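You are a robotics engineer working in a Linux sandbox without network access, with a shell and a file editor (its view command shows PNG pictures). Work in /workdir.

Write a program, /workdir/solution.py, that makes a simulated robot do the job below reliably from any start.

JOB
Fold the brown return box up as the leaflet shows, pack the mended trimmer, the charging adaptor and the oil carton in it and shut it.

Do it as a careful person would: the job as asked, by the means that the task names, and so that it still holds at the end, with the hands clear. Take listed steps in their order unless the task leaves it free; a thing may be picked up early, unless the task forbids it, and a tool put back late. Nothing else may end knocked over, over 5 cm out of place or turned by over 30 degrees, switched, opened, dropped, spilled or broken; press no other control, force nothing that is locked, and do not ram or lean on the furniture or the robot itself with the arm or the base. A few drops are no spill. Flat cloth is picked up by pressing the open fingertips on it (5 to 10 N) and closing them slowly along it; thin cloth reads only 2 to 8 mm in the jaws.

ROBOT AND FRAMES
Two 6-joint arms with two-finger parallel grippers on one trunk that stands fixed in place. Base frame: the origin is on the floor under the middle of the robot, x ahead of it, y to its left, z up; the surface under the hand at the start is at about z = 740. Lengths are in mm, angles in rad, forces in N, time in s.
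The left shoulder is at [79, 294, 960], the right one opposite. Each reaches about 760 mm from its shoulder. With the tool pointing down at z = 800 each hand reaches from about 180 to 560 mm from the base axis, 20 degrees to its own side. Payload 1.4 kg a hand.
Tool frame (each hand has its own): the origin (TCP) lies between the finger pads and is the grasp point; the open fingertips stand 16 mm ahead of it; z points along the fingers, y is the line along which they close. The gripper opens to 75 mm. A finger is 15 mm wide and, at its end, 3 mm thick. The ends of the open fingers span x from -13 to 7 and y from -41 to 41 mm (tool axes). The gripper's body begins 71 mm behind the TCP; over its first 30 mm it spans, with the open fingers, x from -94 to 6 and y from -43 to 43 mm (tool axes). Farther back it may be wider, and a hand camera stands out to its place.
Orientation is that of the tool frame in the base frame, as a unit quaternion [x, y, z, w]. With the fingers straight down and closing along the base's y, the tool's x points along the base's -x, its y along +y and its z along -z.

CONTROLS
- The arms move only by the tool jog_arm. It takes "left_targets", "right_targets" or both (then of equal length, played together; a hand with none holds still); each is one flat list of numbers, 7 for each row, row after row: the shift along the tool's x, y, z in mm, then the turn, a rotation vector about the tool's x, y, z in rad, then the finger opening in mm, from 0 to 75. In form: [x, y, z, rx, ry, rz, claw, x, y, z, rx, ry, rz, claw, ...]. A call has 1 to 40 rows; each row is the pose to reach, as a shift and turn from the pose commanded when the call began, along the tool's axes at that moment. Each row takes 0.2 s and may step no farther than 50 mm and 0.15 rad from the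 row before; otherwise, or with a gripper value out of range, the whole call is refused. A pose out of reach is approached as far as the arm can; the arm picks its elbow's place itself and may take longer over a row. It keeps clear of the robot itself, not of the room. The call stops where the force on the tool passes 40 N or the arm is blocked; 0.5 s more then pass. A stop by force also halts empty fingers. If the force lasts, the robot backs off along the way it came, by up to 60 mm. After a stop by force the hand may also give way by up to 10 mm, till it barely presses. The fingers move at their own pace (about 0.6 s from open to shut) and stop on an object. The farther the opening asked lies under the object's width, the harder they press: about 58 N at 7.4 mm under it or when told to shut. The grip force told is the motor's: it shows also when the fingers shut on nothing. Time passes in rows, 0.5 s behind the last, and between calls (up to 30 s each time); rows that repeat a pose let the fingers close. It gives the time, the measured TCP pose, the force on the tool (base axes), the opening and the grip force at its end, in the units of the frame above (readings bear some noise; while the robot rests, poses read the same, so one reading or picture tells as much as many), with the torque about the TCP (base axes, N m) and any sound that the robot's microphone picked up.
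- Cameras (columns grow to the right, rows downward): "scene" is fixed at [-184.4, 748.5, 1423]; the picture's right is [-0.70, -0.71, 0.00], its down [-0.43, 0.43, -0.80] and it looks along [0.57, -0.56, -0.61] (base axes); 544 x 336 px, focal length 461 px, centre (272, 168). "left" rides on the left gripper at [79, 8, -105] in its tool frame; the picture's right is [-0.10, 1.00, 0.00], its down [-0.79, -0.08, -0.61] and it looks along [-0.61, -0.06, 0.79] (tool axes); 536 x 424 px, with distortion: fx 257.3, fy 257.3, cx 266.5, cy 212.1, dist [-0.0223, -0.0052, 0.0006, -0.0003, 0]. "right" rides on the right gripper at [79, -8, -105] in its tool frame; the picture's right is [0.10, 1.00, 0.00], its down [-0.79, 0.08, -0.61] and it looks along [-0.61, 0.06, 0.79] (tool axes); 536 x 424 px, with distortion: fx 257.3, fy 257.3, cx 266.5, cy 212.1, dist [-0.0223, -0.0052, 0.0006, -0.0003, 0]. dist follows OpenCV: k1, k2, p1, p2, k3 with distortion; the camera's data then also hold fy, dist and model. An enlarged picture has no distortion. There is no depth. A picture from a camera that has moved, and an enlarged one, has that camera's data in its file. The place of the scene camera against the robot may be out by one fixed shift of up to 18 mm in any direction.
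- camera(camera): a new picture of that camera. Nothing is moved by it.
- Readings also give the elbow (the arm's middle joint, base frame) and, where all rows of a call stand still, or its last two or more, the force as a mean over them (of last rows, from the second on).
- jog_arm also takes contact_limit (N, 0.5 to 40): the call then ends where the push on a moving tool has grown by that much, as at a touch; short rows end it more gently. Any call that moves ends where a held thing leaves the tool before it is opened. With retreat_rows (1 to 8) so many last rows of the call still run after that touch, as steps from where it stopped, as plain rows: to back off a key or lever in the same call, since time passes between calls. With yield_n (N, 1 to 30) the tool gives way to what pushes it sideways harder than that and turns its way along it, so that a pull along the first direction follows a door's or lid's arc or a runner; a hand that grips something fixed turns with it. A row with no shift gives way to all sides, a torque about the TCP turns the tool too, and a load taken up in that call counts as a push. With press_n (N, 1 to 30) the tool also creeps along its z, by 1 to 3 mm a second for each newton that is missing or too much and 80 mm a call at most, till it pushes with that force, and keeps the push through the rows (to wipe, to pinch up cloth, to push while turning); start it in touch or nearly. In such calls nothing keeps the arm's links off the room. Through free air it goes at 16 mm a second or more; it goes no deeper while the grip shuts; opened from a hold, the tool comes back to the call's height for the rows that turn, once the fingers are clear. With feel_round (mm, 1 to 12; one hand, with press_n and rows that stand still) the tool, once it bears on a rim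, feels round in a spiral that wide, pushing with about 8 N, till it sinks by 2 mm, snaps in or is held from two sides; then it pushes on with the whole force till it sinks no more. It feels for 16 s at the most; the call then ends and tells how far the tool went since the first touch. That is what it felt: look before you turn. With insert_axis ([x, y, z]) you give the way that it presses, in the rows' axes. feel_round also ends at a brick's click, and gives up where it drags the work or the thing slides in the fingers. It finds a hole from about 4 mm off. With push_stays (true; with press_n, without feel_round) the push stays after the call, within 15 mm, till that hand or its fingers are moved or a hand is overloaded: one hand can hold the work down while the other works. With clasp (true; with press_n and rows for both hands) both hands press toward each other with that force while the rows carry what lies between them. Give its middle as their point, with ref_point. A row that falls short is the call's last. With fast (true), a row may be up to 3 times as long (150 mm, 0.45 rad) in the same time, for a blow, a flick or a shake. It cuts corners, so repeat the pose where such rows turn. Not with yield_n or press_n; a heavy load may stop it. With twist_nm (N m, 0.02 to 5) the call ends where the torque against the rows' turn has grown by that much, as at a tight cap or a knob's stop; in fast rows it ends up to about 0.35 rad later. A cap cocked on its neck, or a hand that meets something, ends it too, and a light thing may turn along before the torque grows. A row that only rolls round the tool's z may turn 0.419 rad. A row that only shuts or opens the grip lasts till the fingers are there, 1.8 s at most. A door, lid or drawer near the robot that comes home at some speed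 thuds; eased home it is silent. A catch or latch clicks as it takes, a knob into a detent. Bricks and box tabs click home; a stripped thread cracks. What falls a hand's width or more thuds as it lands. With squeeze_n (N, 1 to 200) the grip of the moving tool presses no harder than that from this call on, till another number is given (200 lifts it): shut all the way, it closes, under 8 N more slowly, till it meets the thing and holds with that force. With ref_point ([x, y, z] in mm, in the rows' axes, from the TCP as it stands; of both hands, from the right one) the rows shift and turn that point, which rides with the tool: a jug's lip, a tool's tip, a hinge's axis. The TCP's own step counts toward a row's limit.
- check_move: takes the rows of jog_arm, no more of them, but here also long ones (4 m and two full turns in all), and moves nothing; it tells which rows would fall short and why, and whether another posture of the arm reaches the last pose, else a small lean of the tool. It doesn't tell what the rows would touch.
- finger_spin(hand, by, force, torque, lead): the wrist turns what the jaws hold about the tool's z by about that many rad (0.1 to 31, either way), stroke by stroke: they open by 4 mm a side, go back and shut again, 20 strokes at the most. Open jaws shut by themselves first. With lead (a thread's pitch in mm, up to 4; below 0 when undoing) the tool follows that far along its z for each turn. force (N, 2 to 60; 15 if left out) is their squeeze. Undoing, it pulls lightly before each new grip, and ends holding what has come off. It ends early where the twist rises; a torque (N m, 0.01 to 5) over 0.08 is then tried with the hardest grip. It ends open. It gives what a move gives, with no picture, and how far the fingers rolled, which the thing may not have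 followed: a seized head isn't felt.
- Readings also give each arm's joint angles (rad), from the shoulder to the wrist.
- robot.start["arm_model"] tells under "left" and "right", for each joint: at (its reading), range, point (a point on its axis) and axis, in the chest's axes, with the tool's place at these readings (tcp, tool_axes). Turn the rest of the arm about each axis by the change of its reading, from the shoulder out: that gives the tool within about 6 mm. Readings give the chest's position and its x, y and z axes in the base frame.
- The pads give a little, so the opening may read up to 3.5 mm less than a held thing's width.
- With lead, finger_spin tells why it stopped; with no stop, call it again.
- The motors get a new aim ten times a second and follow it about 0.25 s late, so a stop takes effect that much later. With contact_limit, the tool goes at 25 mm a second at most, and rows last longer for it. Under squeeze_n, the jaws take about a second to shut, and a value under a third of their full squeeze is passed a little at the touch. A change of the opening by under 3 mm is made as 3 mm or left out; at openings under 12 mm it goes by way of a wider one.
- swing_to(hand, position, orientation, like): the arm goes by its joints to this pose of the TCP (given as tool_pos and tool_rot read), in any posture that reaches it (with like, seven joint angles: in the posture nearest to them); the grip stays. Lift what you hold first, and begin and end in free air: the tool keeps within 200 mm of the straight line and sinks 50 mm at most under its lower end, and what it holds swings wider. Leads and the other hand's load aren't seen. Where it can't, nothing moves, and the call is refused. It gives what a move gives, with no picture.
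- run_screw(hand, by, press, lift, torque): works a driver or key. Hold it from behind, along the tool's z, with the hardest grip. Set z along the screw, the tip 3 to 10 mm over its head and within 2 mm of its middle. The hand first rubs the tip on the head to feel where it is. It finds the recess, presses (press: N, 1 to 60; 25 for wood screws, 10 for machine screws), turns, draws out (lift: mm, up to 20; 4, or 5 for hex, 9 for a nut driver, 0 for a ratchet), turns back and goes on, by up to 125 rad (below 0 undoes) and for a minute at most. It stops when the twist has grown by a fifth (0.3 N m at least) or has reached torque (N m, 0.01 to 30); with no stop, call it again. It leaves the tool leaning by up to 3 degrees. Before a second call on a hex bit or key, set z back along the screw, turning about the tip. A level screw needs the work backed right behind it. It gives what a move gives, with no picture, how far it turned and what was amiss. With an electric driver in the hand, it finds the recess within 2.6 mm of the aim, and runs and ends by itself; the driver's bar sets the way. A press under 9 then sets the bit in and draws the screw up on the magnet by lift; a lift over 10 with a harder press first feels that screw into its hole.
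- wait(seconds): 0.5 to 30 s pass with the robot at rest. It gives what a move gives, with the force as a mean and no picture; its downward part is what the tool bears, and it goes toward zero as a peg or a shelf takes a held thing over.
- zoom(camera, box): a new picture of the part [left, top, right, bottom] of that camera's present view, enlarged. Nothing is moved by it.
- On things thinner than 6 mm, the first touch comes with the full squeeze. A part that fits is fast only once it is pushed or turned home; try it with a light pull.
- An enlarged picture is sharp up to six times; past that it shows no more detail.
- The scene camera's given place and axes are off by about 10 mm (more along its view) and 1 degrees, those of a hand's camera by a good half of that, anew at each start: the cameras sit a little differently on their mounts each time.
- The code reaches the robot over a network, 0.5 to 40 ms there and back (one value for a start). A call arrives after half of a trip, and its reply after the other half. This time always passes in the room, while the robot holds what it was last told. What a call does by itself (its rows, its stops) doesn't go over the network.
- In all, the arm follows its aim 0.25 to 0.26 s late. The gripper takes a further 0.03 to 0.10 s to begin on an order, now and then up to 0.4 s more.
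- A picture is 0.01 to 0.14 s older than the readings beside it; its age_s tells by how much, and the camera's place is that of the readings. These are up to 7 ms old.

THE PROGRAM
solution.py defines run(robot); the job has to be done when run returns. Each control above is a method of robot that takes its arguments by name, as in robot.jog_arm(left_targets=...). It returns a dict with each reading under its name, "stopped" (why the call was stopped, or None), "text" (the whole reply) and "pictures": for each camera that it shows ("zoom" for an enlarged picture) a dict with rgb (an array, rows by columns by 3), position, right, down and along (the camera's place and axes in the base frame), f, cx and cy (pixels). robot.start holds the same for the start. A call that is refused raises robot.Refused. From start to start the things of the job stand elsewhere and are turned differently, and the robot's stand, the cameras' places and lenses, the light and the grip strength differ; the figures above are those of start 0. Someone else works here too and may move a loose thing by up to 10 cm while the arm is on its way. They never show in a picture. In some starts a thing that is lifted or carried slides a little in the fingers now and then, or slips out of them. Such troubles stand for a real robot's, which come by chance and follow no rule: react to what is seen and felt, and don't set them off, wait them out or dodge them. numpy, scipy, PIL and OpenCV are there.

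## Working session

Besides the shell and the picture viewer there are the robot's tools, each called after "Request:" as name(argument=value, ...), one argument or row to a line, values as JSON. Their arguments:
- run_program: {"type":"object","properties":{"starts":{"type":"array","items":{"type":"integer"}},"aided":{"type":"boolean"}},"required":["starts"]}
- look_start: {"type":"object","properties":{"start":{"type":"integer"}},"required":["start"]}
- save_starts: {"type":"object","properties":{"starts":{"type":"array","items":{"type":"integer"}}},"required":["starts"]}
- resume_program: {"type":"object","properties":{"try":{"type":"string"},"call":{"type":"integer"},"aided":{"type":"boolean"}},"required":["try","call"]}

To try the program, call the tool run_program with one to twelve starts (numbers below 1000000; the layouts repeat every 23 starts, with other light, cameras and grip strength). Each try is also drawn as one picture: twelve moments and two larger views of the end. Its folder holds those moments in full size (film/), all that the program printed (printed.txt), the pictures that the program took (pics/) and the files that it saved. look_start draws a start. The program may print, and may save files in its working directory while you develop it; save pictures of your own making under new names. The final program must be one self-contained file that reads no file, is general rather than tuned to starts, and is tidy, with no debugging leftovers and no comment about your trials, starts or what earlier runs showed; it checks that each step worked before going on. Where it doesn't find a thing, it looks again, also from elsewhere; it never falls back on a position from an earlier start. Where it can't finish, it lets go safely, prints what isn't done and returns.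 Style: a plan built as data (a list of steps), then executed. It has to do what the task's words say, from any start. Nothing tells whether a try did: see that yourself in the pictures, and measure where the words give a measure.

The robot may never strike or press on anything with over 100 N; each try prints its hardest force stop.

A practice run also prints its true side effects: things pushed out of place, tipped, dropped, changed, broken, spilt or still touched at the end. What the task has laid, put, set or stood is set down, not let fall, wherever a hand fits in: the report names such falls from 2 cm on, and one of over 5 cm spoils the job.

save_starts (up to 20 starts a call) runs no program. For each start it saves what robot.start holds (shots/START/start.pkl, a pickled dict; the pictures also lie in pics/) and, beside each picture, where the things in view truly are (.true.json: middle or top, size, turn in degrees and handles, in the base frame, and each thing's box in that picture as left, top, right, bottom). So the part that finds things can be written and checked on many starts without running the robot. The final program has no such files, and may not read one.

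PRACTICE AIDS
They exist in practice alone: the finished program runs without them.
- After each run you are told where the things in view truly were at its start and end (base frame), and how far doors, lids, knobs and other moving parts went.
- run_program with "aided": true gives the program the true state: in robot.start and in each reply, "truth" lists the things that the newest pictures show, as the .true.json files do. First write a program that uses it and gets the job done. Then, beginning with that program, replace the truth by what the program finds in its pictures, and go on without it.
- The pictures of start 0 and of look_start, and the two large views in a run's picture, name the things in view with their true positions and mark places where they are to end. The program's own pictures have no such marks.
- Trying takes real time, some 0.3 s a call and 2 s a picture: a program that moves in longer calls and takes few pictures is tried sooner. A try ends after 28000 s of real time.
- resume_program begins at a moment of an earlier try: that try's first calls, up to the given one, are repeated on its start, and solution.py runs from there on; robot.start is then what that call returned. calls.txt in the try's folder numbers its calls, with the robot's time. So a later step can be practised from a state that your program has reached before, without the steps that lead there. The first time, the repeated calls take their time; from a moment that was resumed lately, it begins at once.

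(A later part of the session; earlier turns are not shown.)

```bash
cd /workdir; cat dev/acts.py
```

```text
SOFT,KEEP=10.5,.645
def peak_for(rest): return rest/KEEP+SOFT
Crease=namedtuple('Crease','name point out reach spots')
CREASES={c.name:c for c in (
    Crease('far',np.array([101.5,0,0]),EU,51.5,(0,30,-30,60,-60)),
    Crease('near',np.array([-101.5,0,0]),-EU,51.5,(0,30,-30,60,-60)),
    Crease('top',np.array([0,-137.7,0]),-EV,55.5,(0,20,-20)),
    Crease('flap',np.array([0,301,0]),EV,42.3,(0,30,-30,60,-60)),
    Crease('far wing',np.array([97.5,0,0]),EU,42.5,(225,205,250)),
    Crease('near wing',np.array([-97.5,0,0]),-EU,42.5,(225,205,250)))}
def family(name): return [n for n,p in PANELS.items() if name in (n,p[0])]
def spot(crease,along): return crease.point+np.abs(np.cross(UP,crease.out))*along
def pinch_way(crease,along,side,tilt,roll,w,height=CARD+.4,press=None,inset=4.):
    """the inner fingertip beside the crease, the jaws across it"""
    a=np.radians(roll); R=frame(crease.out*np.sin(a)-UP*np.cos(a),side*crease.out)@ry(-tilt)
    at=(1.5 if tilt==0 else 7 if tilt>0 else -4,-side*w/2,16)
    return Way(placed(spot(crease,along)-crease.out*inset+UP*height,R,at),w,None if press is None else -UP*press,at)
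def press_force(roll): return min(17,6.8/np.sin(np.radians(max(roll,1))))
class Pinch:
    """one hand astride a crease whose neighbour lies on the table"""
    def __init__(s,c,name,roll=44.):
        s.c,s.name,s.crease=c,name,CREASES[name]; crease=s.crease; options=[]
        for h,along,side,tilt,most in product(HANDS,crease.spots,(1,-1),(0,12,-12,24,-24,34,-34),(roll,roll-9,roll-16)):
            poses=[(most,4,3,press_force(most),0),(most,crease.reach,3,press_force(most),-4),(-2.5,crease.reach+8,3,17,-5),(-2.5,75,75,None,15),(30,40,3,13,48)]
            options.append((h,[pinch_way(crease,along,side,tilt,*p) for p in poses[:4 if name=='top' else 5]],abs(tilt)*.5+crease.spots.index(along)*.7+(roll-most)*1.2,(along,side,tilt,most)))
        (s.h,_,_,(*s.grip,s.most)),(o,(park,),_,_)=c.choose(options,skip=family(name))
        s.dip=-2.6/np.cos(np.radians(s.grip[2])); c.travel({s.h:s.way(0,75,15,75),o:park}); s.survey()
    def way(s,roll,w,inset,height=CARD+.4,press=None,jaws=None):
        way=pinch_way(s.crease,*s.grip,roll,w,height,press,inset); return way if jaws is None else way._replace(w=jaws)
    def angle(s): return s.c.angles.get(s.name,0.)+(s.c.angles.get('inner',0.) if s.name=='top' else 0)
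    def survey(s): s.c.locate(s.h); print('  SET',s.name,s.angle(),s.c.tell())
    def land(s,w,inset):
        c,h=s.c,s.h; c.move(h,s.way(s.dip,w,inset,65),s.way(s.dip,w,inset,14),rest=1); c.look(h)
        off=c.settle(h,s.way(s.dip,w,inset,11),axes=(1,1,0))
        c.move(h,*[v._replace(T=shifted(v.T,off)) for v in (s.way(s.dip,w,inset),s.way(s.dip,w,inset,press=17))],step=8,rest=1)
    def leave(s,roll,inset):
        c,h=s.c,s.h; w=c.width(h); wide=min(w+25,75)
        if c.r['stopped']: c.back_off(h)
        else: c.move(h,s.way(roll,w,inset,press=8,jaws=w+4),s.way(roll*.6,wide,inset,press=6),s.way(0,75,max(inset,15),8),step=14,turn=.1)
        c.move(h,s.way(0,75,15,75),rest=1); s.survey()
    def roll_up(s,dwell=4.,most=90):
        c,h=s.c,s.h; start=s.angle(); inset=1. if s.name=='top' else np.interp(start,(15,35),(-5,2)); span=s.crease.reach*np.cos(np.radians(start))+inset
        s.land(span+(8 if start<15 else 12),inset+1.5)
        c.move(h,s.way(s.dip,span-1,inset,press=17,jaws=0),rest=7,squeeze_n=12); w=c.width(h); c.show(h,'shut',s.way(0,w,0).at)
        if w<span-8 and start>25:
            inset=1.3; c.move(h,s.way(0,CARD,inset,press=8,jaws=0),rest=5,squeeze_n=55); w=c.width(h); c.show(h,'clamp',s.way(0,w,0).at)
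        roll=min(s.most,most); out=max(-inset,0)
        ways=[s.way(r,w,inset+out*(1-np.cos(np.radians(r))),CARD+.4+out*np.sin(np.radians(r)),press_force(r)*(1 if w>8 else .5),0) for r in np.arange(roll,0,-2.5)[::-1]]
        if c.move(h,*ways,turn=.08) and c.width(h)>w-15: c.r=c.robot.wait(seconds=dwell)
        c.peek(h,'roll %.0f w %.1f grip %.1f'%(roll,c.width(h),c.r[h+'_finger_force']))
        s.leave(roll,max(inset,0))
    def over(s,angle,inset):
        """roll and opening at which the outer finger holds the panel at this angle"""
        a=np.radians(angle)
        if angle<=120:
            roll=np.interp(angle,(80,120),(0,30)); r=np.radians(roll)
            return roll,inset*np.cos(r)+s.crease.reach*np.cos(a-r)+CARD/2
        r=inset/2+2; d=np.array([inset+r*np.cos(a)+CARD/2*np.sin(a),r*np.sin(a)-CARD/2*np.cos(a)-CARD/2])
        return np.degrees(np.arctan2(d[1],d[0])),np.hypot(*d)
    def press_over(s,peak,dwell=5.):
        c,h=s.c,s.h; start=s.angle(); inset=min(s.crease.reach+2,69-s.crease.reach*np.cos(np.radians(start))); s.land(75,inset); ways=[]
        for a in np.arange(peak,start+3,-8)[::-1]:
            roll,w=s.over(a,inset); ways.append(s.way(roll,min(w,75),inset,press=min(15,.9*press_force(roll))))
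        if c.move(h,*ways,step=7,turn=.06,rest=2,squeeze_n=25): c.r=c.robot.wait(seconds=dwell)
        c.show(h,'over %.0f %.0f %.0f %.0f'%(peak,inset,roll,w),ways[-1].at); c.peek(h)
        s.leave(roll,inset)
def fold_up(c,name,wanted,most=145):
    p=Pinch(c,name)
    for _ in range(7):
        if p.angle()>=55: break
        p.roll_up()
    peak=peak_for(wanted)+7
    for _ in range(3):
        if p.angle()>=wanted-4: return
        p.press_over(min(peak,most)); peak+=max(wanted-p.angle(),0)/KEEP*.7
def holds(points,press=15.):
    """ways for a hand to hold the blank down with its open fingertips"""
    options=[]
    for h,(i,p),yaw,lean in product(HANDS,enumerate(points),range(-150,181,30),(0,20,-20,36,-36)):
        at=(1.5 if lean==0 else 7 if lean>0 else -4,0,16); way=Way(placed([*p,CARD+.4],rz(yaw)@DOWN@ry(-lean),at),75,-UP*min(press,press_force(abs(lean))),at)
        options.append((h,[way,raised(way,85)],i*1.5+abs(lean)*.15,(p,yaw,lean)))
    return options
def hold_down(c,h,way): c.move(h,raised(way,8),step=30); c.move(h,raised(way,0),way,step=8,rest=1)
def let_up(c,h,way): c.move(h,raised(way,0),step=15); c.move(h,raised(way,85))
def slide(c,x,y,yaw,within=(10,3)):
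    """draws the blank over the table with two fingertips"""
    goal=pose([x,y,TABLE],rz(yaw))
    for _ in range(4):
        D=inv(c.K.box())@goal; d=twist(D); far=np.hypot(*d[:2])
        if far<within[0] and abs(d[5])<within[1]: return
        options=[(h,[w,up,Way(D@w.T,75,w.F,w.at),Way(D@up.T,75,None,w.at)],cost,note) for h,(w,up),cost,note in holds([(0,20),(0,-20),(-30,0),(0,60)],9)]
        (h,(way,up,end,end_up),_,_),(o,(park,),_,_)=c.choose(options)
        c.travel({h:up,o:park}); c.locate(h); hold_down(c,h,way); D=inv(c.K.box())@goal; start=c.true(h)
        drag=(xf(D@way.T,way.at)-xf(way.T,way.at))/max(far,25)*4
        c.move(h,Way(D@way.T,75,way.F+drag,way.at),step=10,turn=.04,rest=2); c.show(h,'slid')
        c.K.set_box(level(c.true(h)@inv(start)@c.K.box()),3+far*.05,1.5); let_up(c,h,way); c.locate(h); print('  SLID',c.K.x[:3],c.tell())
def level(B): return pose([*B[:2,3],TABLE],rz(np.degrees(np.arctan2(B[1,0]-B[0,1],B[0,0]+B[1,1]))))
def finger_edges(sign):
    d=np.arange(0,46,3.); return np.concatenate([np.c_[x+0*d,sign*y+0*d,-d] for x in (7,-4-.75*d) for y in (0,3+.15*d)])
def ear_way(ear,side,tilt,roll,lean,angle,height=19.):
    """the inner finger behind the ear at this angle, the outer one backing the side, whose top stands lean mm out"""
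    su,sv=np.sign(np.mean(PANELS[ear][3],0)); eu,ev,a,r=su*EU,sv*EV,np.radians(angle),np.radians(roll)
    R=frame(eu*np.sin(r)-UP*np.cos(r),side*eu)@ry(tilt)
    radial,normal=ev*np.cos(a)-eu*np.sin(a),eu*np.cos(a)+ev*np.sin(a)
    back=101.5+CARD/2+np.interp(angle,(100,125),(lean+8,2)); w=30.
    for _ in range(3):
        z=height-w/2*np.sin(r)
        inner,outer=[p[p[:,2]+at<max(47,at+4)] for p,at in ((finger_edges(-side)@R.T,z),(finger_edges(side)@R.T,z+w*np.sin(r)))]
        lead=inner[(inner@(normal+ev*(angle<20))).argmin()]
        tip=eu*(101.5+np.interp(angle,(0,35,60,100),(lean,-6,-6,0)))+ev*83.2+radial*(44-lead@radial)+normal*(CARD/2-(inner@normal).min())+UP*z
        w=float(np.clip((back-(outer@eu).min()-tip@eu)/np.cos(r),0,75))
    at=(0,-side*w/2,16); F=np.interp(angle,(0,15,145),(0,1,3.6))*normal; F[0]*=np.interp(angle,(100,125),(1,0))
    return Way(placed(tip,R,at),w,-F,at)
def fold_ear(c,ear,wanted=86):
    wall=PANELS[ear][0]; su,sv=np.sign(np.mean(PANELS[ear][3],0)); peak=peak_for(wanted); lean=48*np.cos(np.radians(c.angles[wall])); options=[]
    for h,side,tilt,roll in product(HANDS,(1,-1),(0,12,-12,24,-24,34,-34),(0,10,-10,20)):
        ways=[ear_way(ear,side,tilt,roll,lean,a) for a in (-14,80,145)]; edges=finger_edges(1)@ways[0].T[:3,:3].T; ahead=-sv*edges[:,1]
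        slant=ahead[edges[:,2]<25].max()-ahead[::16].max()
        options.append((h,ways+[raised(ways[0],55)],slant*2+abs(tilt)*.1+abs(roll)*.5,(side,tilt,roll,float(lean))))
    spots=[(u,v) for v in ((-30,-115,-165) if sv>0 else (30,115,190,-165)) for u in (0,-su*40)]
    (h,ways,_,grip),(o,(hold,above),_,_)=c.choose(options,holds(spots,15),skip=(ear,wall))
    c.travel({h:ways[-1],o:above}); hold_down(c,o,hold); c.locate(h)
    for _ in range(3):
        start=c.angles.get(ear,0.)-14; first=ear_way(ear,*grip,start)._replace(F=None)
        c.move(h,raised(first,55)); off=c.settle(h,raised(first,40),2,2); c.move(h,first._replace(T=shifted(first.T,off)),step=15)
        path=[ear_way(ear,*grip,a) for a in np.arange(peak,start,-9)[::-1]]
        c.move(h,*path,step=10,rest=22,squeeze_n=60); way=path[-1]; c.show(h,'want %s %.0f'%(xf(way.T,way.at),way.w),way.at); c.peek(h)
        wide=Way(shifted(way.T,su*EU*(6-(75-way.w)/2)),75); c.move(h,wide,step=5,rest=2); c.move(h,raised(wide,60),step=20,rest=1); c.locate(h); print('  SET',ear,c.tell())
        if c.angles[ear]>wanted-7: break
        if c.angles[ear]>55: peak=min(peak+(wanted-c.angles[ear])/KEEP*.8,168)
    let_up(c,o,hold)
def hem_way(grip,point,roll,w=0.,finger=1):
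    """the inner (1) or outer (-1) fingertip at (v, z), the tool leaning out by roll"""
    u,side,tilt=grip; a=np.radians(roll); R=frame(EV*np.sin(a)-UP*np.cos(a),side*EV)@ry(-tilt)
    at=(1.5 if tilt==0 else 7 if tilt>0 else -4,finger*side*w/2,16)
    return Way(placed([u,*point],R,at),w,None,at)
def heading(deg): a=np.radians(deg); return np.array([-np.cos(a),np.sin(a)])
def hem_crease(front,top=12): return np.array([-86.7,CARD/2])+51*heading(front)+6.7*heading(front+top)
def carry(edge,panel,face,depth=12.):
    """where the fingertip is when it carries a panel's edge on its flank, or pushes the panel itself"""
    a=max(panel,face); return edge-heading(a)*depth+heading(a-90)*CARD/2
WEDGE=np.array([(x,k*np.interp(d,(0,28,42),(3,7.5,13.2)),16-d) for d in range(0,31) for x in (7,-4-.75*d) for k in (1,-1)])
def sweep_ways(crease,along,R,start,peak):
    """the shut fingers carry the panel's edge up by friction, then push its face over"""
    plane=np.array([crease.out,UP]); P=WEDGE@R.T@plane.T; low=(P[:4,1]+.05*P[:4,0]).argmin(); P=P-P[low]
    def along_panel(d): return np.array([np.cos(np.radians(d)),np.sin(np.radians(d))])
    def hinge(d): return np.array([0,CARD/2]) +(0 if crease.name!='top' else 51*along_panel(np.interp(d,(14,40,85,115,145),(0,6,8,8,0)))-[51,0])
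    def corner(d): return hinge(d)+crease.reach*along_panel(d)+CARD/2*along_panel(d-90)
    depth=min(corner(start)[1],13.); P=P[P[:,1]<depth+1.4]; ways=[]
    def way(p,F=None): return Way(placed(spot(crease,along)+p@plane,R,WEDGE[low]),0.,None if F is None else F@plane,WEDGE[low])
    def place(d):
        n=along_panel(d-90); p=corner(d)-[P[:,0].min(),depth]
        return p if depth<4 or d<60 or ((p+P[:4]-hinge(d))@n).min()>CARD/2 else corner(d)-depth*along_panel(d)-P[(P@n).argmin()]
    clear=np.array([max(corner(start)[0]-(WEDGE@R.T@crease.out-WEDGE[low]@R.T@crease.out)[:56].min(),place(start)[0])+7,place(start)[1]])
    ways=[way(clear+[0,max(60,corner(start)[1]+25)-clear[1]]),way(clear+[0,7]),way(clear,np.array([0,-2.*(depth<4)]))]
    for d in np.linspace(start,peak,int((peak-start)/13)+2):
        squeeze=5 if depth<4 else np.interp(d,(40,80),(3,0))
        ways.append(way(place(d),-along_panel(d)*squeeze+along_panel(d+90)*np.interp(d-start,(0,15,120),(-1.5*(depth<4),1,3))))
    return ways
def sweep(c,name,peaks,spots):
    crease=CREASES[name]; options=[]; axis=np.cross(UP,crease.out); facing=np.degrees(np.arctan2(*crease.out[1::-1]))
    for h,along,yaw,lean,tilt in product(HANDS,crease.spots[:3],(90,-90,0,45,-45),(0,10,-10,18),(0,14,-14,28,-28)):
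        R=rv(axis*np.radians(lean))@rv(crease.out*np.radians(tilt))@rz(facing+yaw)@DOWN; tip=WEDGE[:4]@R.T
        if c.angles.get(name,0)<8 and tip[(tip@crease.out+.05*tip[:,2]).argmin(),2]-tip[:,2].min()>1.2: continue
        ways=sweep_ways(crease,along,R,15,peaks[-1])
        options.append((h,[ways[i] for i in (3,-1,len(ways)//2+1,0)],abs(tilt)*.15+abs(lean-8)*.2+(yaw%90)*.1+crease.spots.index(along),(along,R,yaw,lean,tilt)))
    (h,ways,_,(along,R,*_)),(o,(hold,above),_,_)=c.choose(options,holds(spots),skip=family(name))
    c.travel({h:raised(ways[-1],20)._replace(w=75),o:above}); hold_down(c,o,hold); c.locate(h)
    for peak in peaks:
        ways=sweep_ways(crease,along,R,c.angles.get(name,0.)+(c.angles.get('inner',0) if name=='top' else 0),peak); c.move(h,ways[0],rest=2,squeeze_n=55)
        push=c.follow(h,ways[1:2],within=1.5); push=c.follow(h,ways[2:],push,step=10); c.r=c.robot.wait(seconds=4); c.peek(h)
        free=ways[-1]._replace(F=None); back=[Way(shifted(free.T,crease.out*out+UP*up),0) for out,up in ((15,25),(45,50))] if peak>90 else []
        c.move(h,*back,raised(ways[0],20),step=15,rest=1); c.locate(h); print('  SET',name,c.tell())
    let_up(c,o,hold)
def wall_stroke(grip,start,roll=42):
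    """the outer finger scoops the front wall up, the inner one then rolls the hem down inside it"""
    def tip(f): return np.maximum(carry(hem_crease(f,0),f,90-roll),[-999,2])
    first=tip(start)+heading(-roll)*8 if start>15 else np.array([-160,2.])
    ways=[hem_way(grip,p,roll,75,-1) for p in (first+heading(90-roll*(start>15))*65,np.maximum(first,[-999,2]))]
    for f in np.linspace(start,88,int((88-start)/13)+2):
        ways.append(hem_way(grip,tip(f),np.interp(f,(62,88),(roll,35)),np.interp(f,(62,88),(75,46)),-1))
    for d in range(180,256,15):
        p=hem_crease(90,np.interp(d,(180,255),(8,30)))+33*heading(d)+heading(d-90)*CARD/2; r=np.interp(d,(180,225,255),(25,8,0))
        ways.append(hem_way(grip,p,r,(p[0]+88)/np.cos(np.radians(r))))
    return ways
def plan_stroke(c,stroke):
    options=[]
    for h,u,side,tilt in product(HANDS,(0,15,-15),(1,-1),(0,12,-12,24,-24)):
        ways=stroke((u,side,tilt),c.angles.get('front',0.)); options.append((h,ways[:2]+ways[:1:-3],abs(tilt)*.4+abs(u)*.1,(u,side,tilt)))
    (h,ways,_,grip),(o,(hold,above),_,_)=c.choose(options,holds([(0,25),(0,45),(-30,35),(30,35),(0,60)]),skip=('front','top','inner','near front ear','far front ear'))
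    c.travel({h:raised(ways[0],20),o:above}); hold_down(c,o,hold); c.locate(h); ways=stroke(grip,c.angles.get('front',0.)); c.move(h,ways[0])
    push=c.follow(h,ways[1:],step=10,turn=.08,squeeze_n=55)
    return h,ways[-1]._replace(F=push),o,hold
def lift_hem(c):
    p=Pinch(c,'top')
    for _ in range(4):
        if p.angle()>=10.5: break
        p.roll_up()
def crease_hem(c): sweep(c,'top',[155],[(0,25),(0,45),(-30,35),(30,35),(0,60)])
def raise_wall(c):
    h,last,o,hold=plan_stroke(c,wall_stroke)
    c.move(h,last._replace(w=0),rest=8,squeeze_n=200); c.show(h,'pinch',last.at); c.peek(h); c.mark('pinched')
    for f in (8,16,24):
        c.move(h,last._replace(w=0,F=-UP*f),rest=5,step=5); c.show(h,'down %d'%f,last.at); c.peek(h); c.peek(o)
    last=last._replace(F=None,w=30)
    c.move(h,last,rest=2); c.move(h,raised(last,70)); let_up(c,o,hold); c.peek(h); c.peek()
def rim_way(grip,point,roll=11.,F=None):
    """one fingertip over the rim at (v, z), the other one lower down outside the wall"""
    u,side,face=grip; at=(1.5,-side*face*39,16); R=rz(-side*(9.6 if face>0 else 12))@ry(roll*side)@rz(-90*face)@DOWN
    return Way(placed([u-side*39,*point],R,at),75,F,at)
def rim_stroke(grip,start,top=26):
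    def tip(f): return hem_crease(f,top)+[min(6.2,np.interp(f,(60,90),(6.2,3.3))),7.5]
    return [rim_way(grip,p) for p in [tip(start)+(-8,40),tip(start)+(-8,0)]+[tip(f) for f in np.linspace(start,90,4)]]
def press_rim(c):
    options=[]
    for h,u,side,face in product(HANDS,(0,20,-20),(1,-1),(1,-1)):
        grip=(u,side,face); ways=rim_stroke(grip,c.angles['front']); options.append((h,ways[:2]+[ways[-1],rim_way(grip,(-80.5,54),-6,-UP*30)],abs(u)*.1,grip))
    (h,ways,_,grip),(o,(hold,above),_,_)=c.choose(options,holds([(0,25),(0,45),(-30,35),(30,35),(0,60),(0,120)]),skip=('front','top','inner','near front ear','far front ear'))
    c.travel({h:raised(ways[0],20),o:above}); hold_down(c,o,hold); c.locate(h); ways=rim_stroke(grip,c.angles['front']); c.move(h,ways[0])
    push=c.follow(h,ways[1:],step=10,within=2)*(1,1,0)
    for roll,f in ((5,4),(3,10),(-6,12),(-6,18),(-6,24),(-6,30),(-6,35)):
        way=rim_way(grip,(-80.5,58-f*.1),roll,push-UP*f); c.move(h,way,step=5,turn=.06,rest=6); c.show(h,'down %d'%f,way.at); c.peek(h); c.peek(o)
    c.move(h,rim_way(grip,(-80.5,62),-6),step=8); c.move(h,rim_way(grip,(-80.5,120),0)); let_up(c,o,hold); c.peek(h); c.peek()
```

```bash
cd /workdir; cat dev/cell.py
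```

```text
from collections import namedtuple
from itertools import product
EU,EV=np.eye(3)[:2]
TIP=(1.5,0,16)
Way=namedtuple('Way','T w F at',defaults=(None,TIP))
class Trouble(Exception):
    pass
def frame(z,y):
    z=unit(z); y=unit(np.asarray(y,float)-z*(z@y)); return np.c_[np.cross(y,z),y,z]
def placed(p,R,at=TIP): return pose(np.asarray(p,float)-R@np.asarray(at,float),R)
def shifted(T,d): return pose(T[:3,3]+d,T[:3,:3])
def raised(way,z): return Way(shifted(way.T,UP*z),way.w,None,way.at)
def between(A,B,t):
    d=inv(A)@B; return A@pose(d[:3,3]*t,rv(Rot.from_matrix(d[:3,:3]).as_rotvec()*t))
def panel_grid(poly,pitch=11.):
    poly=np.array(poly,float); lo,hi=poly.min(0)+.5,poly.max(0)-.5
    q=np.stack(np.meshgrid(*[np.linspace(a,b,int((b-a)/pitch)+2) for a,b in zip(lo,hi)]),-1).reshape(-1,2)
    q=q[inside(poly,q)]; return np.c_[q,np.zeros(len(q))]
GRID={n:panel_grid(p[3]) for n,p in PANELS.items()}
def card_points(angles,skip=()):
    X=np.concatenate([xf(T,GRID[n]) for n,T in panel_poses(angles).items() if n not in skip]); return X[X[:,2]>8]
BULK=np.array([[-80,36,-86,-8,36,-86,15],[-80,-36,-86,-8,-36,-86,15],[-80,0,-86,-8,0,-86,15],[82,-10,-118,82,10,-118,22]],float)
def bulk(T,w):
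    B=np.r_[BULK,[[-4,k*(w/2+2),12,-55,k*(w/2+8),-46,3] for k in (1,-1)]]; return np.c_[xf(T,B[:,:3]),xf(T,B[:,3:6]),B[:,6]]
def point_gap(caps,X):
    if not len(X): return 99.
    a,d=caps[:,None,:3],caps[:,None,3:6]-caps[:,None,:3]; t=np.clip(((X-a)*d).sum(-1)/(d*d).sum(-1),0,1)
    return (np.linalg.norm(X-a-d*t[...,None],axis=-1)-caps[:,None,6]).min()
def arm_gap(a,b):
    a,b=a[...,:,None,:],b[...,None,:,:]
    return (segd(a[...,:3],a[...,3:6],b[...,:3],b[...,3:6])-a[...,6]-b[...,6]).min()
PARK={'left':[pose([290,400,930],rz(15)@DOWN),pose([200,520,960],rz(50)@DOWN)],'right':[pose([300,-290,930],DOWN),pose([200,-500,960],rz(-50)@DOWN)]}
JOINT_SIGN=np.array([1,1,1,1,-1,1])
Fit=namedtuple('Fit','score caps')
class Cell:
    def __init__(s,robot):
        s.robot=robot; s.r=robot.start; s.K=Tracker(); s.mount=dict(MOUNT); s.cast={}; s.mounted=set()
        s.cmd={h:s.read(h) for h in HANDS}; s.w={h:75. for h in HANDS}; s.angles={}; s.things=np.zeros((0,3))
    def read(s,h): return pose(s.r[h+'_tool_pos'],Rot.from_quat(s.r[h+'_tool_rot']).as_matrix())
    def true(s,h): return s.K.true(h,s.read(h))
    def inbox(s,h): return inv(s.K.box())@s.true(h)
    def width(s,h): return s.r[h+'_width']
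    def command(s,h,way):
        B=s.K.box(); T=s.K.read(h,B@way.T)
        return T if way.F is None else loaded(h,T,B[:3,:3]@way.F,way.at)
    def play(s,goals,step=40.,turn=.14,rest=0,**options):
        """goals: {hand: [(commanded pose, opening)]}"""
        rows={h:[] for h in goals}; last=dict(s.cmd)
        for k in range(max(map(len,goals.values()))):
            to={h:g[min(k,len(g)-1)] for h,g in goals.items()}; d=np.array([twist(inv(last[h])@to[h][0]) for h in to])
            n=int(max(np.linalg.norm(d[:,:3],axis=1).max()/step,np.radians(np.linalg.norm(d[:,3:],axis=1).max())/turn))+1
            for h,(T,w) in to.items():
                rows[h]+=[(between(last[h],T,(i+1)/n),w) for i in range(n)]; last[h]=T
        for h in rows: rows[h]+=rows[h][-1:]*rest
        for i in range(0,len(rows[h]),40):
            part={h:r[i:i+40] for h,r in rows.items()}
            for h in part:
                d=[(twist(inv(s.cmd[h])@T),w) for T,w in part[h]]
                options[h+'_targets']=[float(x) for t,w in d for x in (*t[:3],*np.radians(t[3:]),np.clip(w,0,75))]
            s.r=s.robot.jog_arm(**options)
            for h in part: s.cmd[h],s.w[h]=part[h][-1]
            if s.r['stopped'] or 'out of reach' in s.r['text']:
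                for h in (HANDS if s.r['stopped'] else part): s.cmd[h]=s.read(h)
                return False
        return True
    def move(s,h,*ways,**options): return s.play({h:[(s.command(h,w),w.w) for w in ways]},**options)
    def move_both(s,ways,**options): return s.play({h:[(s.command(h,w),w.w) for w in ways[h]] for h in ways},**options)
    def obstacles(s,skip=()): return np.r_[xf(s.K.box(),card_points(s.angles,skip)),s.things]
    def room(s,h,T,w,X):
        """the least spare room, in mm, of one arm at T (base frame), and its capsules"""
        q,reach,_=ik(h,T); caps=capsules(h,T,w); body=np.r_[bulk(T,w),caps]; high=np.r_[body[:4],caps[4:]]
        joints=np.degrees(np.minimum(q-LO,HI-q)[[0,1,3,4,5]].min())
        if min(joints,reach)<0: return min(joints*3,reach)-20,caps
        floor=(np.minimum(high[:,2],high[:,5])-high[:,6]).min()-TABLE
        return min(3*joints-15,reach-8,bodygap(h,T,w)-8,floor-6,point_gap(body,X)-6),caps
    def rate(s,h,ways,X):
        B=s.K.box(); score,caps=99.,[]
        for way in ways:
            T=B@way.T; r,c=s.room(h,T,way.w,X); score=min(score,r); caps.append(c)
            if score<-15: break
            if way.F is not None:
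                T=loaded(h,T,B[:3,:3]@way.F,way.at); score=min(score,3*margin(h,T)-9,bodygap(h,T,way.w)-12); caps.append(capsules(h,T,way.w))
        return Fit(score,np.array(caps))
    def ranked(s,options,X,enough=25.,keep=12):
        """options: (hand, ways, cost, note); the best by spare room less cost"""
        out=[]
        for o in sorted(options,key=lambda o:o[2]):
            if len(out)>=keep and enough-o[2]<=out[keep-1][0]: break
            f=s.rate(o[0],o[1],X)
            if f.score>-8: out.append((min(f.score,enough)-o[2],f,o)); out.sort(key=lambda e:-e[0])
        return out[:keep]
    def parks(s,h): return [(h,[Way(inv(s.K.box())@T,75)],3.*i,None) for i,T in enumerate(PARK[h])]
    def choose(s,work,helper=None,skip=(),keep=12):
        """the best pair of a working hand's way and the other hand's (parked if there is no helper)"""
        X=s.obstacles(); best=(-99,None,None); work=s.ranked(work,s.obstacles(skip),keep=keep)
        other={h:s.ranked([o for o in helper if o[0]==h] if helper else s.parks(h),X,keep=5*keep) for h in {OTHER[o[0]] for _,_,o in work}}
        for value,f,o in work:
            for value2,f2,o2 in other[OTHER[o[0]]]:
                if min(f.score,f2.score,25)-o[2]-o2[2]<=best[0]: continue
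                room=min(f.score,f2.score,arm_gap(f.caps[:,None],f2.caps[None])-10,25)
                if room>-8 and room-o[2]-o2[2]>best[0]: best=(room-o[2]-o2[2],o,o2); s.spare=room
        if best[1] is None: raise Trouble('the arms do not reach there')
        return best[1:]
    def swing(s,h,A,B,lift,n=10):
        dq=np.degrees(ik(h,B)[0]-ik(h,A)[0])*JOINT_SIGN; out=[]
        for t in np.arange(1,n+1)/n:
            T=bend(h,A,dq*t); z=A[2,3]*(1-t)+B[2,3]*t+lift*min(1,3*t,3*(1-t))
            out.append(shifted(T,UP*max(z-T[2,3],0)))
        return out[:-1]+[B]
    def travel(s,ways):
        """both hands through free air to these ways"""
        X=s.obstacles(); goal={h:s.command(h,w) for h,w in ways.items()}; a={h:s.cmd[h] for h in HANDS}; b={**a,**goal}; best=(-1e9,None)
        stages=[[b]]+[[{**a,h:b[h]},b] for h in HANDS]
        for h in HANDS:
            o=OTHER[h]; stages+=[[{**a,h:P},{h:P,o:b[o]},b] for P in PARK[h]]
        for lift,via in product((0,60,120),stages):
            path={h:[] for h in HANDS}
            for p,q in zip([a]+via,via):
                far=max(np.abs(ik(h,p[h])[0]-ik(h,q[h])[0]).max() for h in HANDS); n=int(far/.11)+2
                for h in HANDS: path[h]+=s.swing(h,p[h],q[h],lift*(p[h] is not q[h]),n)
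            rooms=[]
            for L,R in zip(path['left'],path['right']):
                (r1,c1),(r2,c2)=[s.room(h,T,75,X) for h,T in zip(HANDS,(L,R))]; rooms.append((r1,r2,arm_gap(c1,c2)-10))
            rooms=np.array(rooms); spare=(rooms-np.minimum(np.minimum(rooms[0],rooms[-1])-3,8)).min()
            if spare>best[0]: best=(spare,path)
            if spare>=0: break
        if best[0]<-12: raise Trouble('no free way for the arms')
        return s.play({h:[(T,ways[h].w if h in ways else s.w[h]) for T in best[1][h]] for h in HANDS},step=45,rest=1)
    def settle(s,h,way,within=1.,tries=3,axes=(1,1,1)):
        """moves there and takes out the arm's lag; returns the command's offset"""
        off=np.zeros(3); s.move(h,way,rest=1)
        for _ in range(tries):
            e=(xf(way.T,way.at)-xf(s.inbox(h),way.at))*axes
            if np.linalg.norm(e)<within: break
            off+=e; s.move(h,way._replace(T=shifted(way.T,off)),rest=1)
        return off
    def follow(s,h,ways,push=(0,0,0),most=11.,within=3.5,**options):
        """leads the soft arm through the ways, pushing harder where it lags; returns the last push"""
        push=np.array(push,float)
        for way in ways:
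            for _ in range(3):
                if not s.move(h,way._replace(F=push+(0 if way.F is None else way.F)),rest=1,**options): raise Trouble('the hand is blocked')
                e=xf(way.T,way.at)-xf(s.inbox(h),way.at); lag=np.linalg.norm(e); R=s.K.box()[:3,:3]
                push+=R.T@np.linalg.solve(compliance(h,s.read(h),way.at)+.3*np.eye(3),R@e)*max(0,1-1/lag)
                push*=most/max(most,np.linalg.norm(push))
                if lag<within: break
            s.trace(h,way,push)
        return push
    def trace(s,h,way,push): pass
    def picture(s,h): return s.robot.camera(camera=h)['pictures'][h]
    def hidden(s,h,view):
        m=hull_mask(view,[xf(inv(s.mount[h]),c) for c in hand_hulls(s.width(h))],5)
        o=OTHER[h]; T=inv(s.true(h)@s.mount[h]); To=s.true(o); hulls=[xf(T@To,c) for c in hand_hulls(s.width(o))]
        cube=np.array(list(product((-.8,.8),repeat=3)))
        hulls+=[xf(T,np.r_[c[:3]+cube*c[6],c[3:6]+cube*c[6]]) for c in capsules(o,To,s.width(o))[6:]]
        return m|hull_mask(view,hulls,10)
    def view(s,h):
        view=View(s.picture(h),s.cast.get(h)); s.cast.setdefault(h,view.cast)
        if h not in s.mounted and s.width(h)>70:
            M,quality,_=fit_mount(view,MOUNT[h],75)
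            if quality>.85: s.mount[h]=M; s.mounted.add(h)
        view.mask=s.hidden(h,view); return view
    def look(s,h,free=None):
        view=s.view(h); C,J,S=s.K.predict(h,s.read(h),s.mount[h]); R=np.clip(2*np.sqrt(np.trace(S[:3,:3])),6,30)
        C,angles,info=fit_box(view,C,s.angles,view.mask,free,radii=[x for x in (30,22,16,10,6,3,2.5) if x<=R*1.3],S=S)
        ok=info['good']>max(15,.45*info['seen']); s.last=(view,C,angles,info)
        if ok: s.K.update(J,S,info['x'][:6],info['cov'][:6,:6]); s.angles=angles
        return ok
    def locate(s,h,free=None):
        """finds the box again after it may have slid"""
        for mm,deg in ((3,.7),(10,2.5),(20,5)):
            s.K.loosen(mm,deg)
            if s.look(h,free): return
        raise Trouble('the box is not where it was')
    def back_off(s,h,lift=60):
        T=s.read(h); w=min(s.width(h)+20,75); s.play({h:[(T,w),(shifted(T,UP*lift),w)]},step=20)
```

```bash
cd /workdir; cat dev/kin.py dev/track.py dev/debug.py dev/e22.py
```

```text
import numpy as np
from scipy.spatial.transform import Rotation as Rot
def unit(v):
    v=np.asarray(v,float); return v/np.linalg.norm(v)
def pose(p,R):
    T=np.eye(4);T[:3,:3]=R;T[:3,3]=p;return T
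def rv(v): return Rot.from_rotvec(v).as_matrix()
def rz(d): return rv([0,0,np.radians(d)])
def ry(d): return rv([0,np.radians(d),0])
def rx(d): return rv([np.radians(d),0,0])
def inv(T):
    return pose(-T[:3,:3].T@T[:3,3],T[:3,:3].T)
DOWN=np.diag([-1.,1,-1])
UP=np.array([0,0,1.])
BASE={'left':np.array([60.,300,960]),'right':np.array([60.,-300,960])}
LO=np.array([-2.58,-1.536,0.035,-1.536,0.035,-2.059]);HI=np.array([2.58,2.059,3.054,1.536,3.107,2.059])
def ik(h,T):
    """returns q (yaw ccw, shoulder, elbow, pitch, yaw5, roll), stretch margin mm, points"""
    R=T[:3,:3]; W=T[:3,3]+R@[-44,0,-166.3]-BASE[h]
    a=np.arctan2(W[1],W[0]); er=np.array([np.cos(a),np.sin(a),0]); n=np.array([-er[1],er[0],0])
    z=R[:,2]; zp=z-n*(z@n); l4=unit(zp)
    P=W-74*l4; r=P@er-20; hgt=P[2]; d=np.hypot(r,hgt)
    L1,L2=264.,252.3
    c=np.clip((L1*L1+d*d-L2*L2)/(2*L1*d),-1,1)
    up=np.arctan2(hgt,r)+np.arccos(c)
    E=np.array([L1*np.cos(up),L1*np.sin(up)])
    fa=np.arctan2(hgt-E[1],r-E[0])-0.2402
    p4=np.arctan2(l4[2],l4@er)
    if p4>np.pi/2: p4-=2*np.pi
    q2=np.pi/2-up; q3=up-fa; q4=fa-p4
    q5=np.pi/2+np.arcsin(np.clip(z@n,-1,1))
    ax5=np.cross(l4,n)*-1
    x0=ax5*np.sign(ax5@np.cross(n,l4))
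    q6=np.arctan2(np.cross(x0,R[:,0])@z,x0@R[:,0])
    pts=dict(E=BASE[h]+er*(20+E[0])+UP*E[1],P=BASE[h]+P,W=BASE[h]+W,ax5=x0)
    return np.array([a,q2,q3,q4,q5,q6]),L1+L2-d,pts
def margin(h,T):
    q,m,_=ik(h,T)
    return min(np.degrees(np.min(np.minimum(q-LO,HI-q)[[0,1,3,4,5]])),m)
CAPS=[((2,3),[0,2,12,-8,10,-50,3]),((2,3),[-2,28,-55,-99,19,-52,3]),((0,1),[-98,59,-74,5,62,-74,3]),((0,),[-46,0,-100,-43,0,-186,30]),((0,),[99,0,-129,-20,0,-118,4]),
((4,),[-4,0,-14,74,0,4,30]),((4,),[-18,-7,-39,70,0,-25,31]),((5,),[-4,-4,9,-2,6,10,44]),((5,),[-25,0,0,-35,7,-240,31]),((6,),[5,0,0,0,0,-264,47])]
def capsules(h,T,w):
    q,m,p=ik(h,T); n=np.array([-np.sin(q[0]),np.cos(q[0]),0])
    l4=unit(p['W']-p['P']); F4=pose(p['W'],np.c_[-p['ax5'],n,l4])
    f=unit(p['P']-p['E']); F3=pose(p['P'],np.c_[np.cross(n,f),n,f])
    S=BASE[h]+20*np.array([n[1],-n[0],0]); u=unit(p['E']-S); F2=pose(p['E'],np.c_[np.cross(n,u),n,u])
    Ts=T.copy();Ts[:3,1]*=-1
    Fa=T.copy();Fa[:3,3]+=T[:3,1]*w/2; Fb=Ts.copy();Fb[:3,3]+=Ts[:3,1]*w/2
    F=[T,Ts,Fa,Fb,F4,F3,F2]
    return np.array([np.r_[F[f][:3,:3]@c[:3]+F[f][:3,3],F[f][:3,:3]@c[3:6]+F[f][:3,3],c[6]] for fs,c in CAPS for f in fs])
def segd(p,q,r,s):
    d1=q-p;d2=s-r;w=p-r;a=(d1*d1).sum(-1)+1e-9;e=(d2*d2).sum(-1)+1e-9;f=(d2*w).sum(-1);c=(d1*w).sum(-1);b=(d1*d2).sum(-1)
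    t=np.clip((b*f-c*e)/(a*e-b*b+1e-6),0,1);u=np.clip((b*t+f)/e,0,1);t=np.clip((b*u-c)/a,0,1)
    return np.linalg.norm(w+d1*t[...,None]-d2*u[...,None],axis=-1)
def gap(Tl,wl,Tr,wr):
    a=capsules('left',Tl,wl)[:,None];b=capsules('right',Tr,wr)[None]
    return (segd(a[...,:3],a[...,3:6],b[...,:3],b[...,3:6])-a[...,6]-b[...,6]).min()
def bodygap(h,T,w):
    c=capsules(h,T,w)[:-2]; t=np.linspace(0,1,6)[:,None,None]; p=c[:,:3]*(1-t)+c[:,3:6]*t
    d=np.stack([p[...,0]-163,np.maximum(p[...,2]-888,780-p[...,2]),np.abs(p[...,1])-434],-1)
    d=np.linalg.norm(np.maximum(d,0),axis=-1)+np.minimum(d.max(-1),0)
    d2=np.sqrt((p[...,0]-60)**2+(np.abs(p[...,1])-300)**2+np.maximum(p[...,2]-980,0)**2)-61
    return (np.minimum(d,d2)-c[:,6]).min()
def joint_axes(h,T):
    """a point on, and the direction of, each joint's axis for the tool at T"""
    q,_,p=ik(h,T); n=np.array([-np.sin(q[0]),np.cos(q[0]),0]); S=BASE[h]+20*np.array([n[1],-n[0],0])
    return np.array([BASE[h],S,p['E'],p['P'],p['W'],p['W']]),np.array([UP,n,n,n,p['ax5'],T[:3,2]])
def bend(h,T,dq):
    """the tool's pose when the joints stand dq (degrees) off their readings"""
    pts,axes=joint_axes(h,T)
    for c,a,d in list(zip(pts,axes,dq))[::-1]:
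        R=rv(a*np.radians(d)); T=pose(c-R@c,R)@T
    return T
def gravity_load(h,T):
    pts,axes=joint_axes(h,T); S,E,Pw=pts[1:4]
    masses=[(1,1.5,(S+E)/2),(2,1.,(E+Pw)/2),(3,.45,(Pw+pts[4])/2),(4,.4,pts[4]),(5,.8,T[:3,:3]@[-35,0,-95]+T[:3,3])]
    return np.array([sum(m*np.cross(c-pts[j],-UP)@axes[j] for k,m,c in masses if k>=j)/100 for j in range(6)])
STIFFNESS=np.array([80.,80,80,10,10,10])
def loaded(h,T,F,point=(0,0,16)):
    """the command at which the soft arm stands at T and pushes with F"""
    pts,axes=joint_axes(h,T); p=T[:3,:3]@point+T[:3,3]
    return bend(h,T,np.degrees((np.cross(p-pts,F)*axes).sum(1)/1000/STIFFNESS))
def compliance(h,T,point):
    """how far the point gives, in mm for each N"""
    pts,axes=joint_axes(h,T); J=np.cross(axes,T[:3,:3]@point+T[:3,3]-pts); return (J.T/STIFFNESS)@J/1000
HANDS=('left','right')
OTHER={'left':'right','right':'left'}
def twist(T): return np.r_[T[:3,3],np.degrees(Rot.from_matrix(T[:3,:3]).as_rotvec())]
class Tracker:
    """Kalman filter over the box's place and each arm's error (joint offsets, shift, local rest)."""
    LOCAL=np.array([1.5,1.5,1.2,.5,.5,.35])
    ARM=np.r_[.7,1,1,3,2,3,6,6,5,LOCAL]
    AT={'left':3,'right':18}
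    def __init__(s):
        s.x=np.zeros(33); s.P=np.diag(np.r_[30,30,5,s.ARM,s.ARM]**2); s.last={}; s._ref={}
    def box(s,x=None):
        x=s.x if x is None else x; return pose([x[0],x[1],TABLE],rz(x[2]))
    def set_box(s,B,mm,deg):
        s.x[:3]=B[0,3],B[1,3],np.degrees(np.arctan2(B[1,0],B[0,0])); s.P[:3]=0; s.P[:,:3]=0; s.loosen(mm,deg)
    def loosen(s,mm,deg): s.P[:3,:3]+=np.diag([mm,mm,deg])**2
    def true(s,h,T,x=None):
        a=(s.x if x is None else x)[s.AT[h]:][:15]; key=(h,a[:6].tobytes())
        if key not in s._ref:
            ref=pose([380,100 if h=='left' else -100,790],DOWN); s._ref[key]=bend(h,ref,a[:6])[:3,3]-ref[:3,3]
        T=bend(h,T,a[:6])
        return pose(T[:3,3]-s._ref[key]+a[6:9]+a[9:12],rv(np.radians(a[12:15]))@T[:3,:3])
    def read(s,h,want):
        T=want
        for _ in range(3):
            t=s.true(h,T); T=pose(T[:3,3]+want[:3,3]-t[:3,3],want[:3,:3]@t[:3,:3].T@T[:3,:3])
        return T
    def travel(s,h,T):
        if h in s.last:
            d=twist(inv(s.last[h])@T); k=np.exp(-np.hypot(np.hypot(np.linalg.norm(d[:3])/250,np.linalg.norm(d[3:])/70),.08))
            i=slice(s.AT[h]+9,s.AT[h]+15); s.x[i]*=k; s.P[i]*=k; s.P[:,i]*=k; s.P[i,i]+=np.diag(s.LOCAL**2*(1-k*k))
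        s.last[h]=T
    def predict(s,h,T,M):
        s.travel(h,T)
        def cam(x): return inv(s.box(x))@s.true(h,T,x)@M
        C=cam(s.x); J=np.zeros((6,33))
        for i in (0,1,2,*range(s.AT[h],s.AT[h]+15)): J[:,i]=twist(inv(C)@cam(s.x+np.eye(33)[i]*.05))/.05
        return C,J,J@s.P@J.T
    def update(s,J,S,step,cov):
        K=s.P@J.T@np.linalg.inv(S); s.x=s.x+K@step; s.P=s.P-K@(S-cov)@K.T; s._ref={}
import pickle,threading,os,_thread,sys,time
from PIL import Image
_LOG=open('log.txt','w',buffering=1); _print=print
def print(*a): _print(*a,file=_LOG)
np.set_printoptions(precision=1,suppress=True,linewidth=200)
def watchdog(sec):
    def bark(): print('WATCHDOG'); _thread.interrupt_main()
    for t in (threading.Timer(sec,bark),threading.Timer(sec+20,lambda:os._exit(1))): t.daemon=True; t.start()
SHORT={'left side':'near','right side':'far','left front ear':'near front ear','right front ear':'far front ear','left back ear':'near back ear','right back ear':'far back ear',
       'front wall':'front','wall top':'top','inner wall':'inner','back wall':'back','lid':'lid','lid flap':'flap','left lid wing':'near wing','right lid wing':'far wing'}
def abbr(k): return ''.join(w[0] for w in k.split()) if ' ' in k else k
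USE_TRUTH=True
class Dev(Cell):
    tb=None; verbose=False; npic=0
    def picture(s,h):
        r=s.robot.camera(camera=h); s.truth(r); s.npic+=1; return r['pictures'][h]
    def truth(s,r):
        s.seen={}
        if 'truth' not in r: return
        t=r['truth']; t=t['things'] if isinstance(t,dict) else t
        s.T={x['name'].replace('brown return box','').strip():x for x in t}
        s.seen={SHORT.get(k,k):x['now'] for k,x in s.T.items() if 'now' in x}; s.tb=s.T.get('',s.tb)
        if USE_TRUTH: s.angles.update(s.seen)
    def tell(s):
        b=s.tb; t=f"box {b['centre'][0]:.0f},{b['centre'][1]:.0f},{b['centre'][2]-740:.0f} y{b['yaw']:.0f} t{b['tilt']} " if b else ''
        same=t==getattr(s,'toldbox',None); s.toldbox=t; return ('' if same else t)+s.changed()
    def changed(s):
        old=s.__dict__.setdefault('told',{}); new={k:a for k,a in s.seen.items() if abs(a-old.get(k,0))>1.5}; old.update(new)
        return ' '.join(f'{abbr(k)}={a:.0f}' for k,a in new.items())
    def peek(s,cam='scene',note=''):
        s.picture(cam); print('  PEEK',note,'t%.0f'%s.r['time'],s.tell())
    def look(s,h,free=None):
        ok=Cell.look(s,h,free); i=s.last[3]
        if s.verbose or not ok: print('  look',h[0],'ok' if ok else 'BAD',i['good'],i['seen'],'est',s.K.x[:3],'|',s.tell())
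        return ok
    def play(s,goals,**k):
        ok=Cell.play(s,goals,**k); bad=[l for l in s.r['text'].split('\n') if 'ound' in l or 'lick' in l or 'hud' in l or 'reach' in l]
        if not ok or bad: print('  STOP' if not ok else '  NOTE','t%.0f'%s.r['time'],s.r['stopped'],bad)
        return ok
    def show(s,h,note='',at=TIP):
        m=s.inbox(h); print('   ',note,h[0],'tip',xf(m,at).round(),'F',(s.K.box()[:3,:3].T@s.r[h+'_contact_force']).round(),'w',s.width(h),'g',round(s.r[h+'_finger_force']))
    tracing=True
    def trace(s,h,way,push):
        if s.tracing:
            s.picture(h); p=xf(way.T,way.at); print('   >',p.round(),'lag',(p-xf(s.inbox(h),way.at)).round(),'push',push.round(),'w %.0f'%s.width(h),s.tell())
    def choose(s,*a,**k):
        t=time.time(); o=Cell.choose(s,*a,**k); print('  plan',o[0][0],[x for x in o[0][3] if np.ndim(x)<2],'|',o[1][3],'spare %.0f'%s.spare,'%.1fs'%(time.time()-t)); return o
    def mark(s,name):
        s.r=s.robot.wait(seconds=.5); d={k:v for k,v in s.__dict__.items() if k not in('robot','r','K','last')}; d['K']=s.K.__dict__
        pickle.dump(d,open(f'state_{name}.pkl','wb')); print('MARK',name,'%.1f'%s.r['time'])
    def snap(s,name):
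        view,C,angles,info=s.last; Image.fromarray(draw(view,C,angles,view.mask,info,1)).save(f'fit_{name}.png')
def begin(robot,limit=1200):
    watchdog(limit); c=Dev(robot)
    if 'STATE' in globals():
        d=pickle.loads(STATE); c.K.__dict__.update(d.pop('K')); c.__dict__.update(d); return c
    c.peek(); b=c.tb; c.K.set_box(pose([*b['centre'][:2],740],rz(b['yaw'])),3,1); Bi=rz(-b['yaw'])
    c.travel({'left':Way(pose([-20,90,170],Bi@rz(-20)@DOWN),75),'right':Way(pose([-30,-190,170],Bi@rx(15)@rz(35)@DOWN),75)})
    c.look('left'); c.look('right'); print('mounted',c.mounted); return c
def draw(view,C,angles,mask=None,info=None,sc=2):
    im=np.clip(view.rgb*130/np.percentile(view.lum,85),0,255).astype(np.uint8); im=cv2.resize(im,None,fx=sc,fy=sc,interpolation=cv2.INTER_CUBIC)
    if mask is not None:
        cs,_=cv2.findContours(cv2.resize(mask,None,fx=sc,fy=sc),cv2.RETR_LIST,cv2.CHAIN_APPROX_NONE); cv2.drawContours(im,cs,-1,(80,80,255),1)
    X,T=edge_points(angles,np.zeros(len(EDGES))); side=np.sign(((C[:3,3]-X)*T[:,:3,2]).sum(1)); X,_=edge_points(angles,side)
    c=xf(inv(C),X); vis=(c[:,2]>20)&~hits(panel_poses(angles),C[:3,3],X,EDGES[:,0]); p=view.project(c[vis])
    for a in p[view.within(p,0)]: cv2.circle(im,tuple(np.round((a+.5)*sc-.5).astype(int)),1,(0,255,255),-1)
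    if info and 'pts' in info:
        for a,w,r in zip(*info['pts']):
            if w<=0 or abs(r)>1.2: cv2.circle(im,tuple(np.round((a+.5)*sc-.5).astype(int)),1,(255,0,0),-1)
    return im
def run(robot):
    c=begin(robot)
    sweep(c,'far',[38,165],[(u,v) for u in (-50,-75,-25) for v in (0,35,-35)]); c.mark('far')
    sweep(c,'near',[38,165],[(u,v) for u in (30,0,50) for v in (0,35,-35,60,-60)]); c.mark('sides')
```

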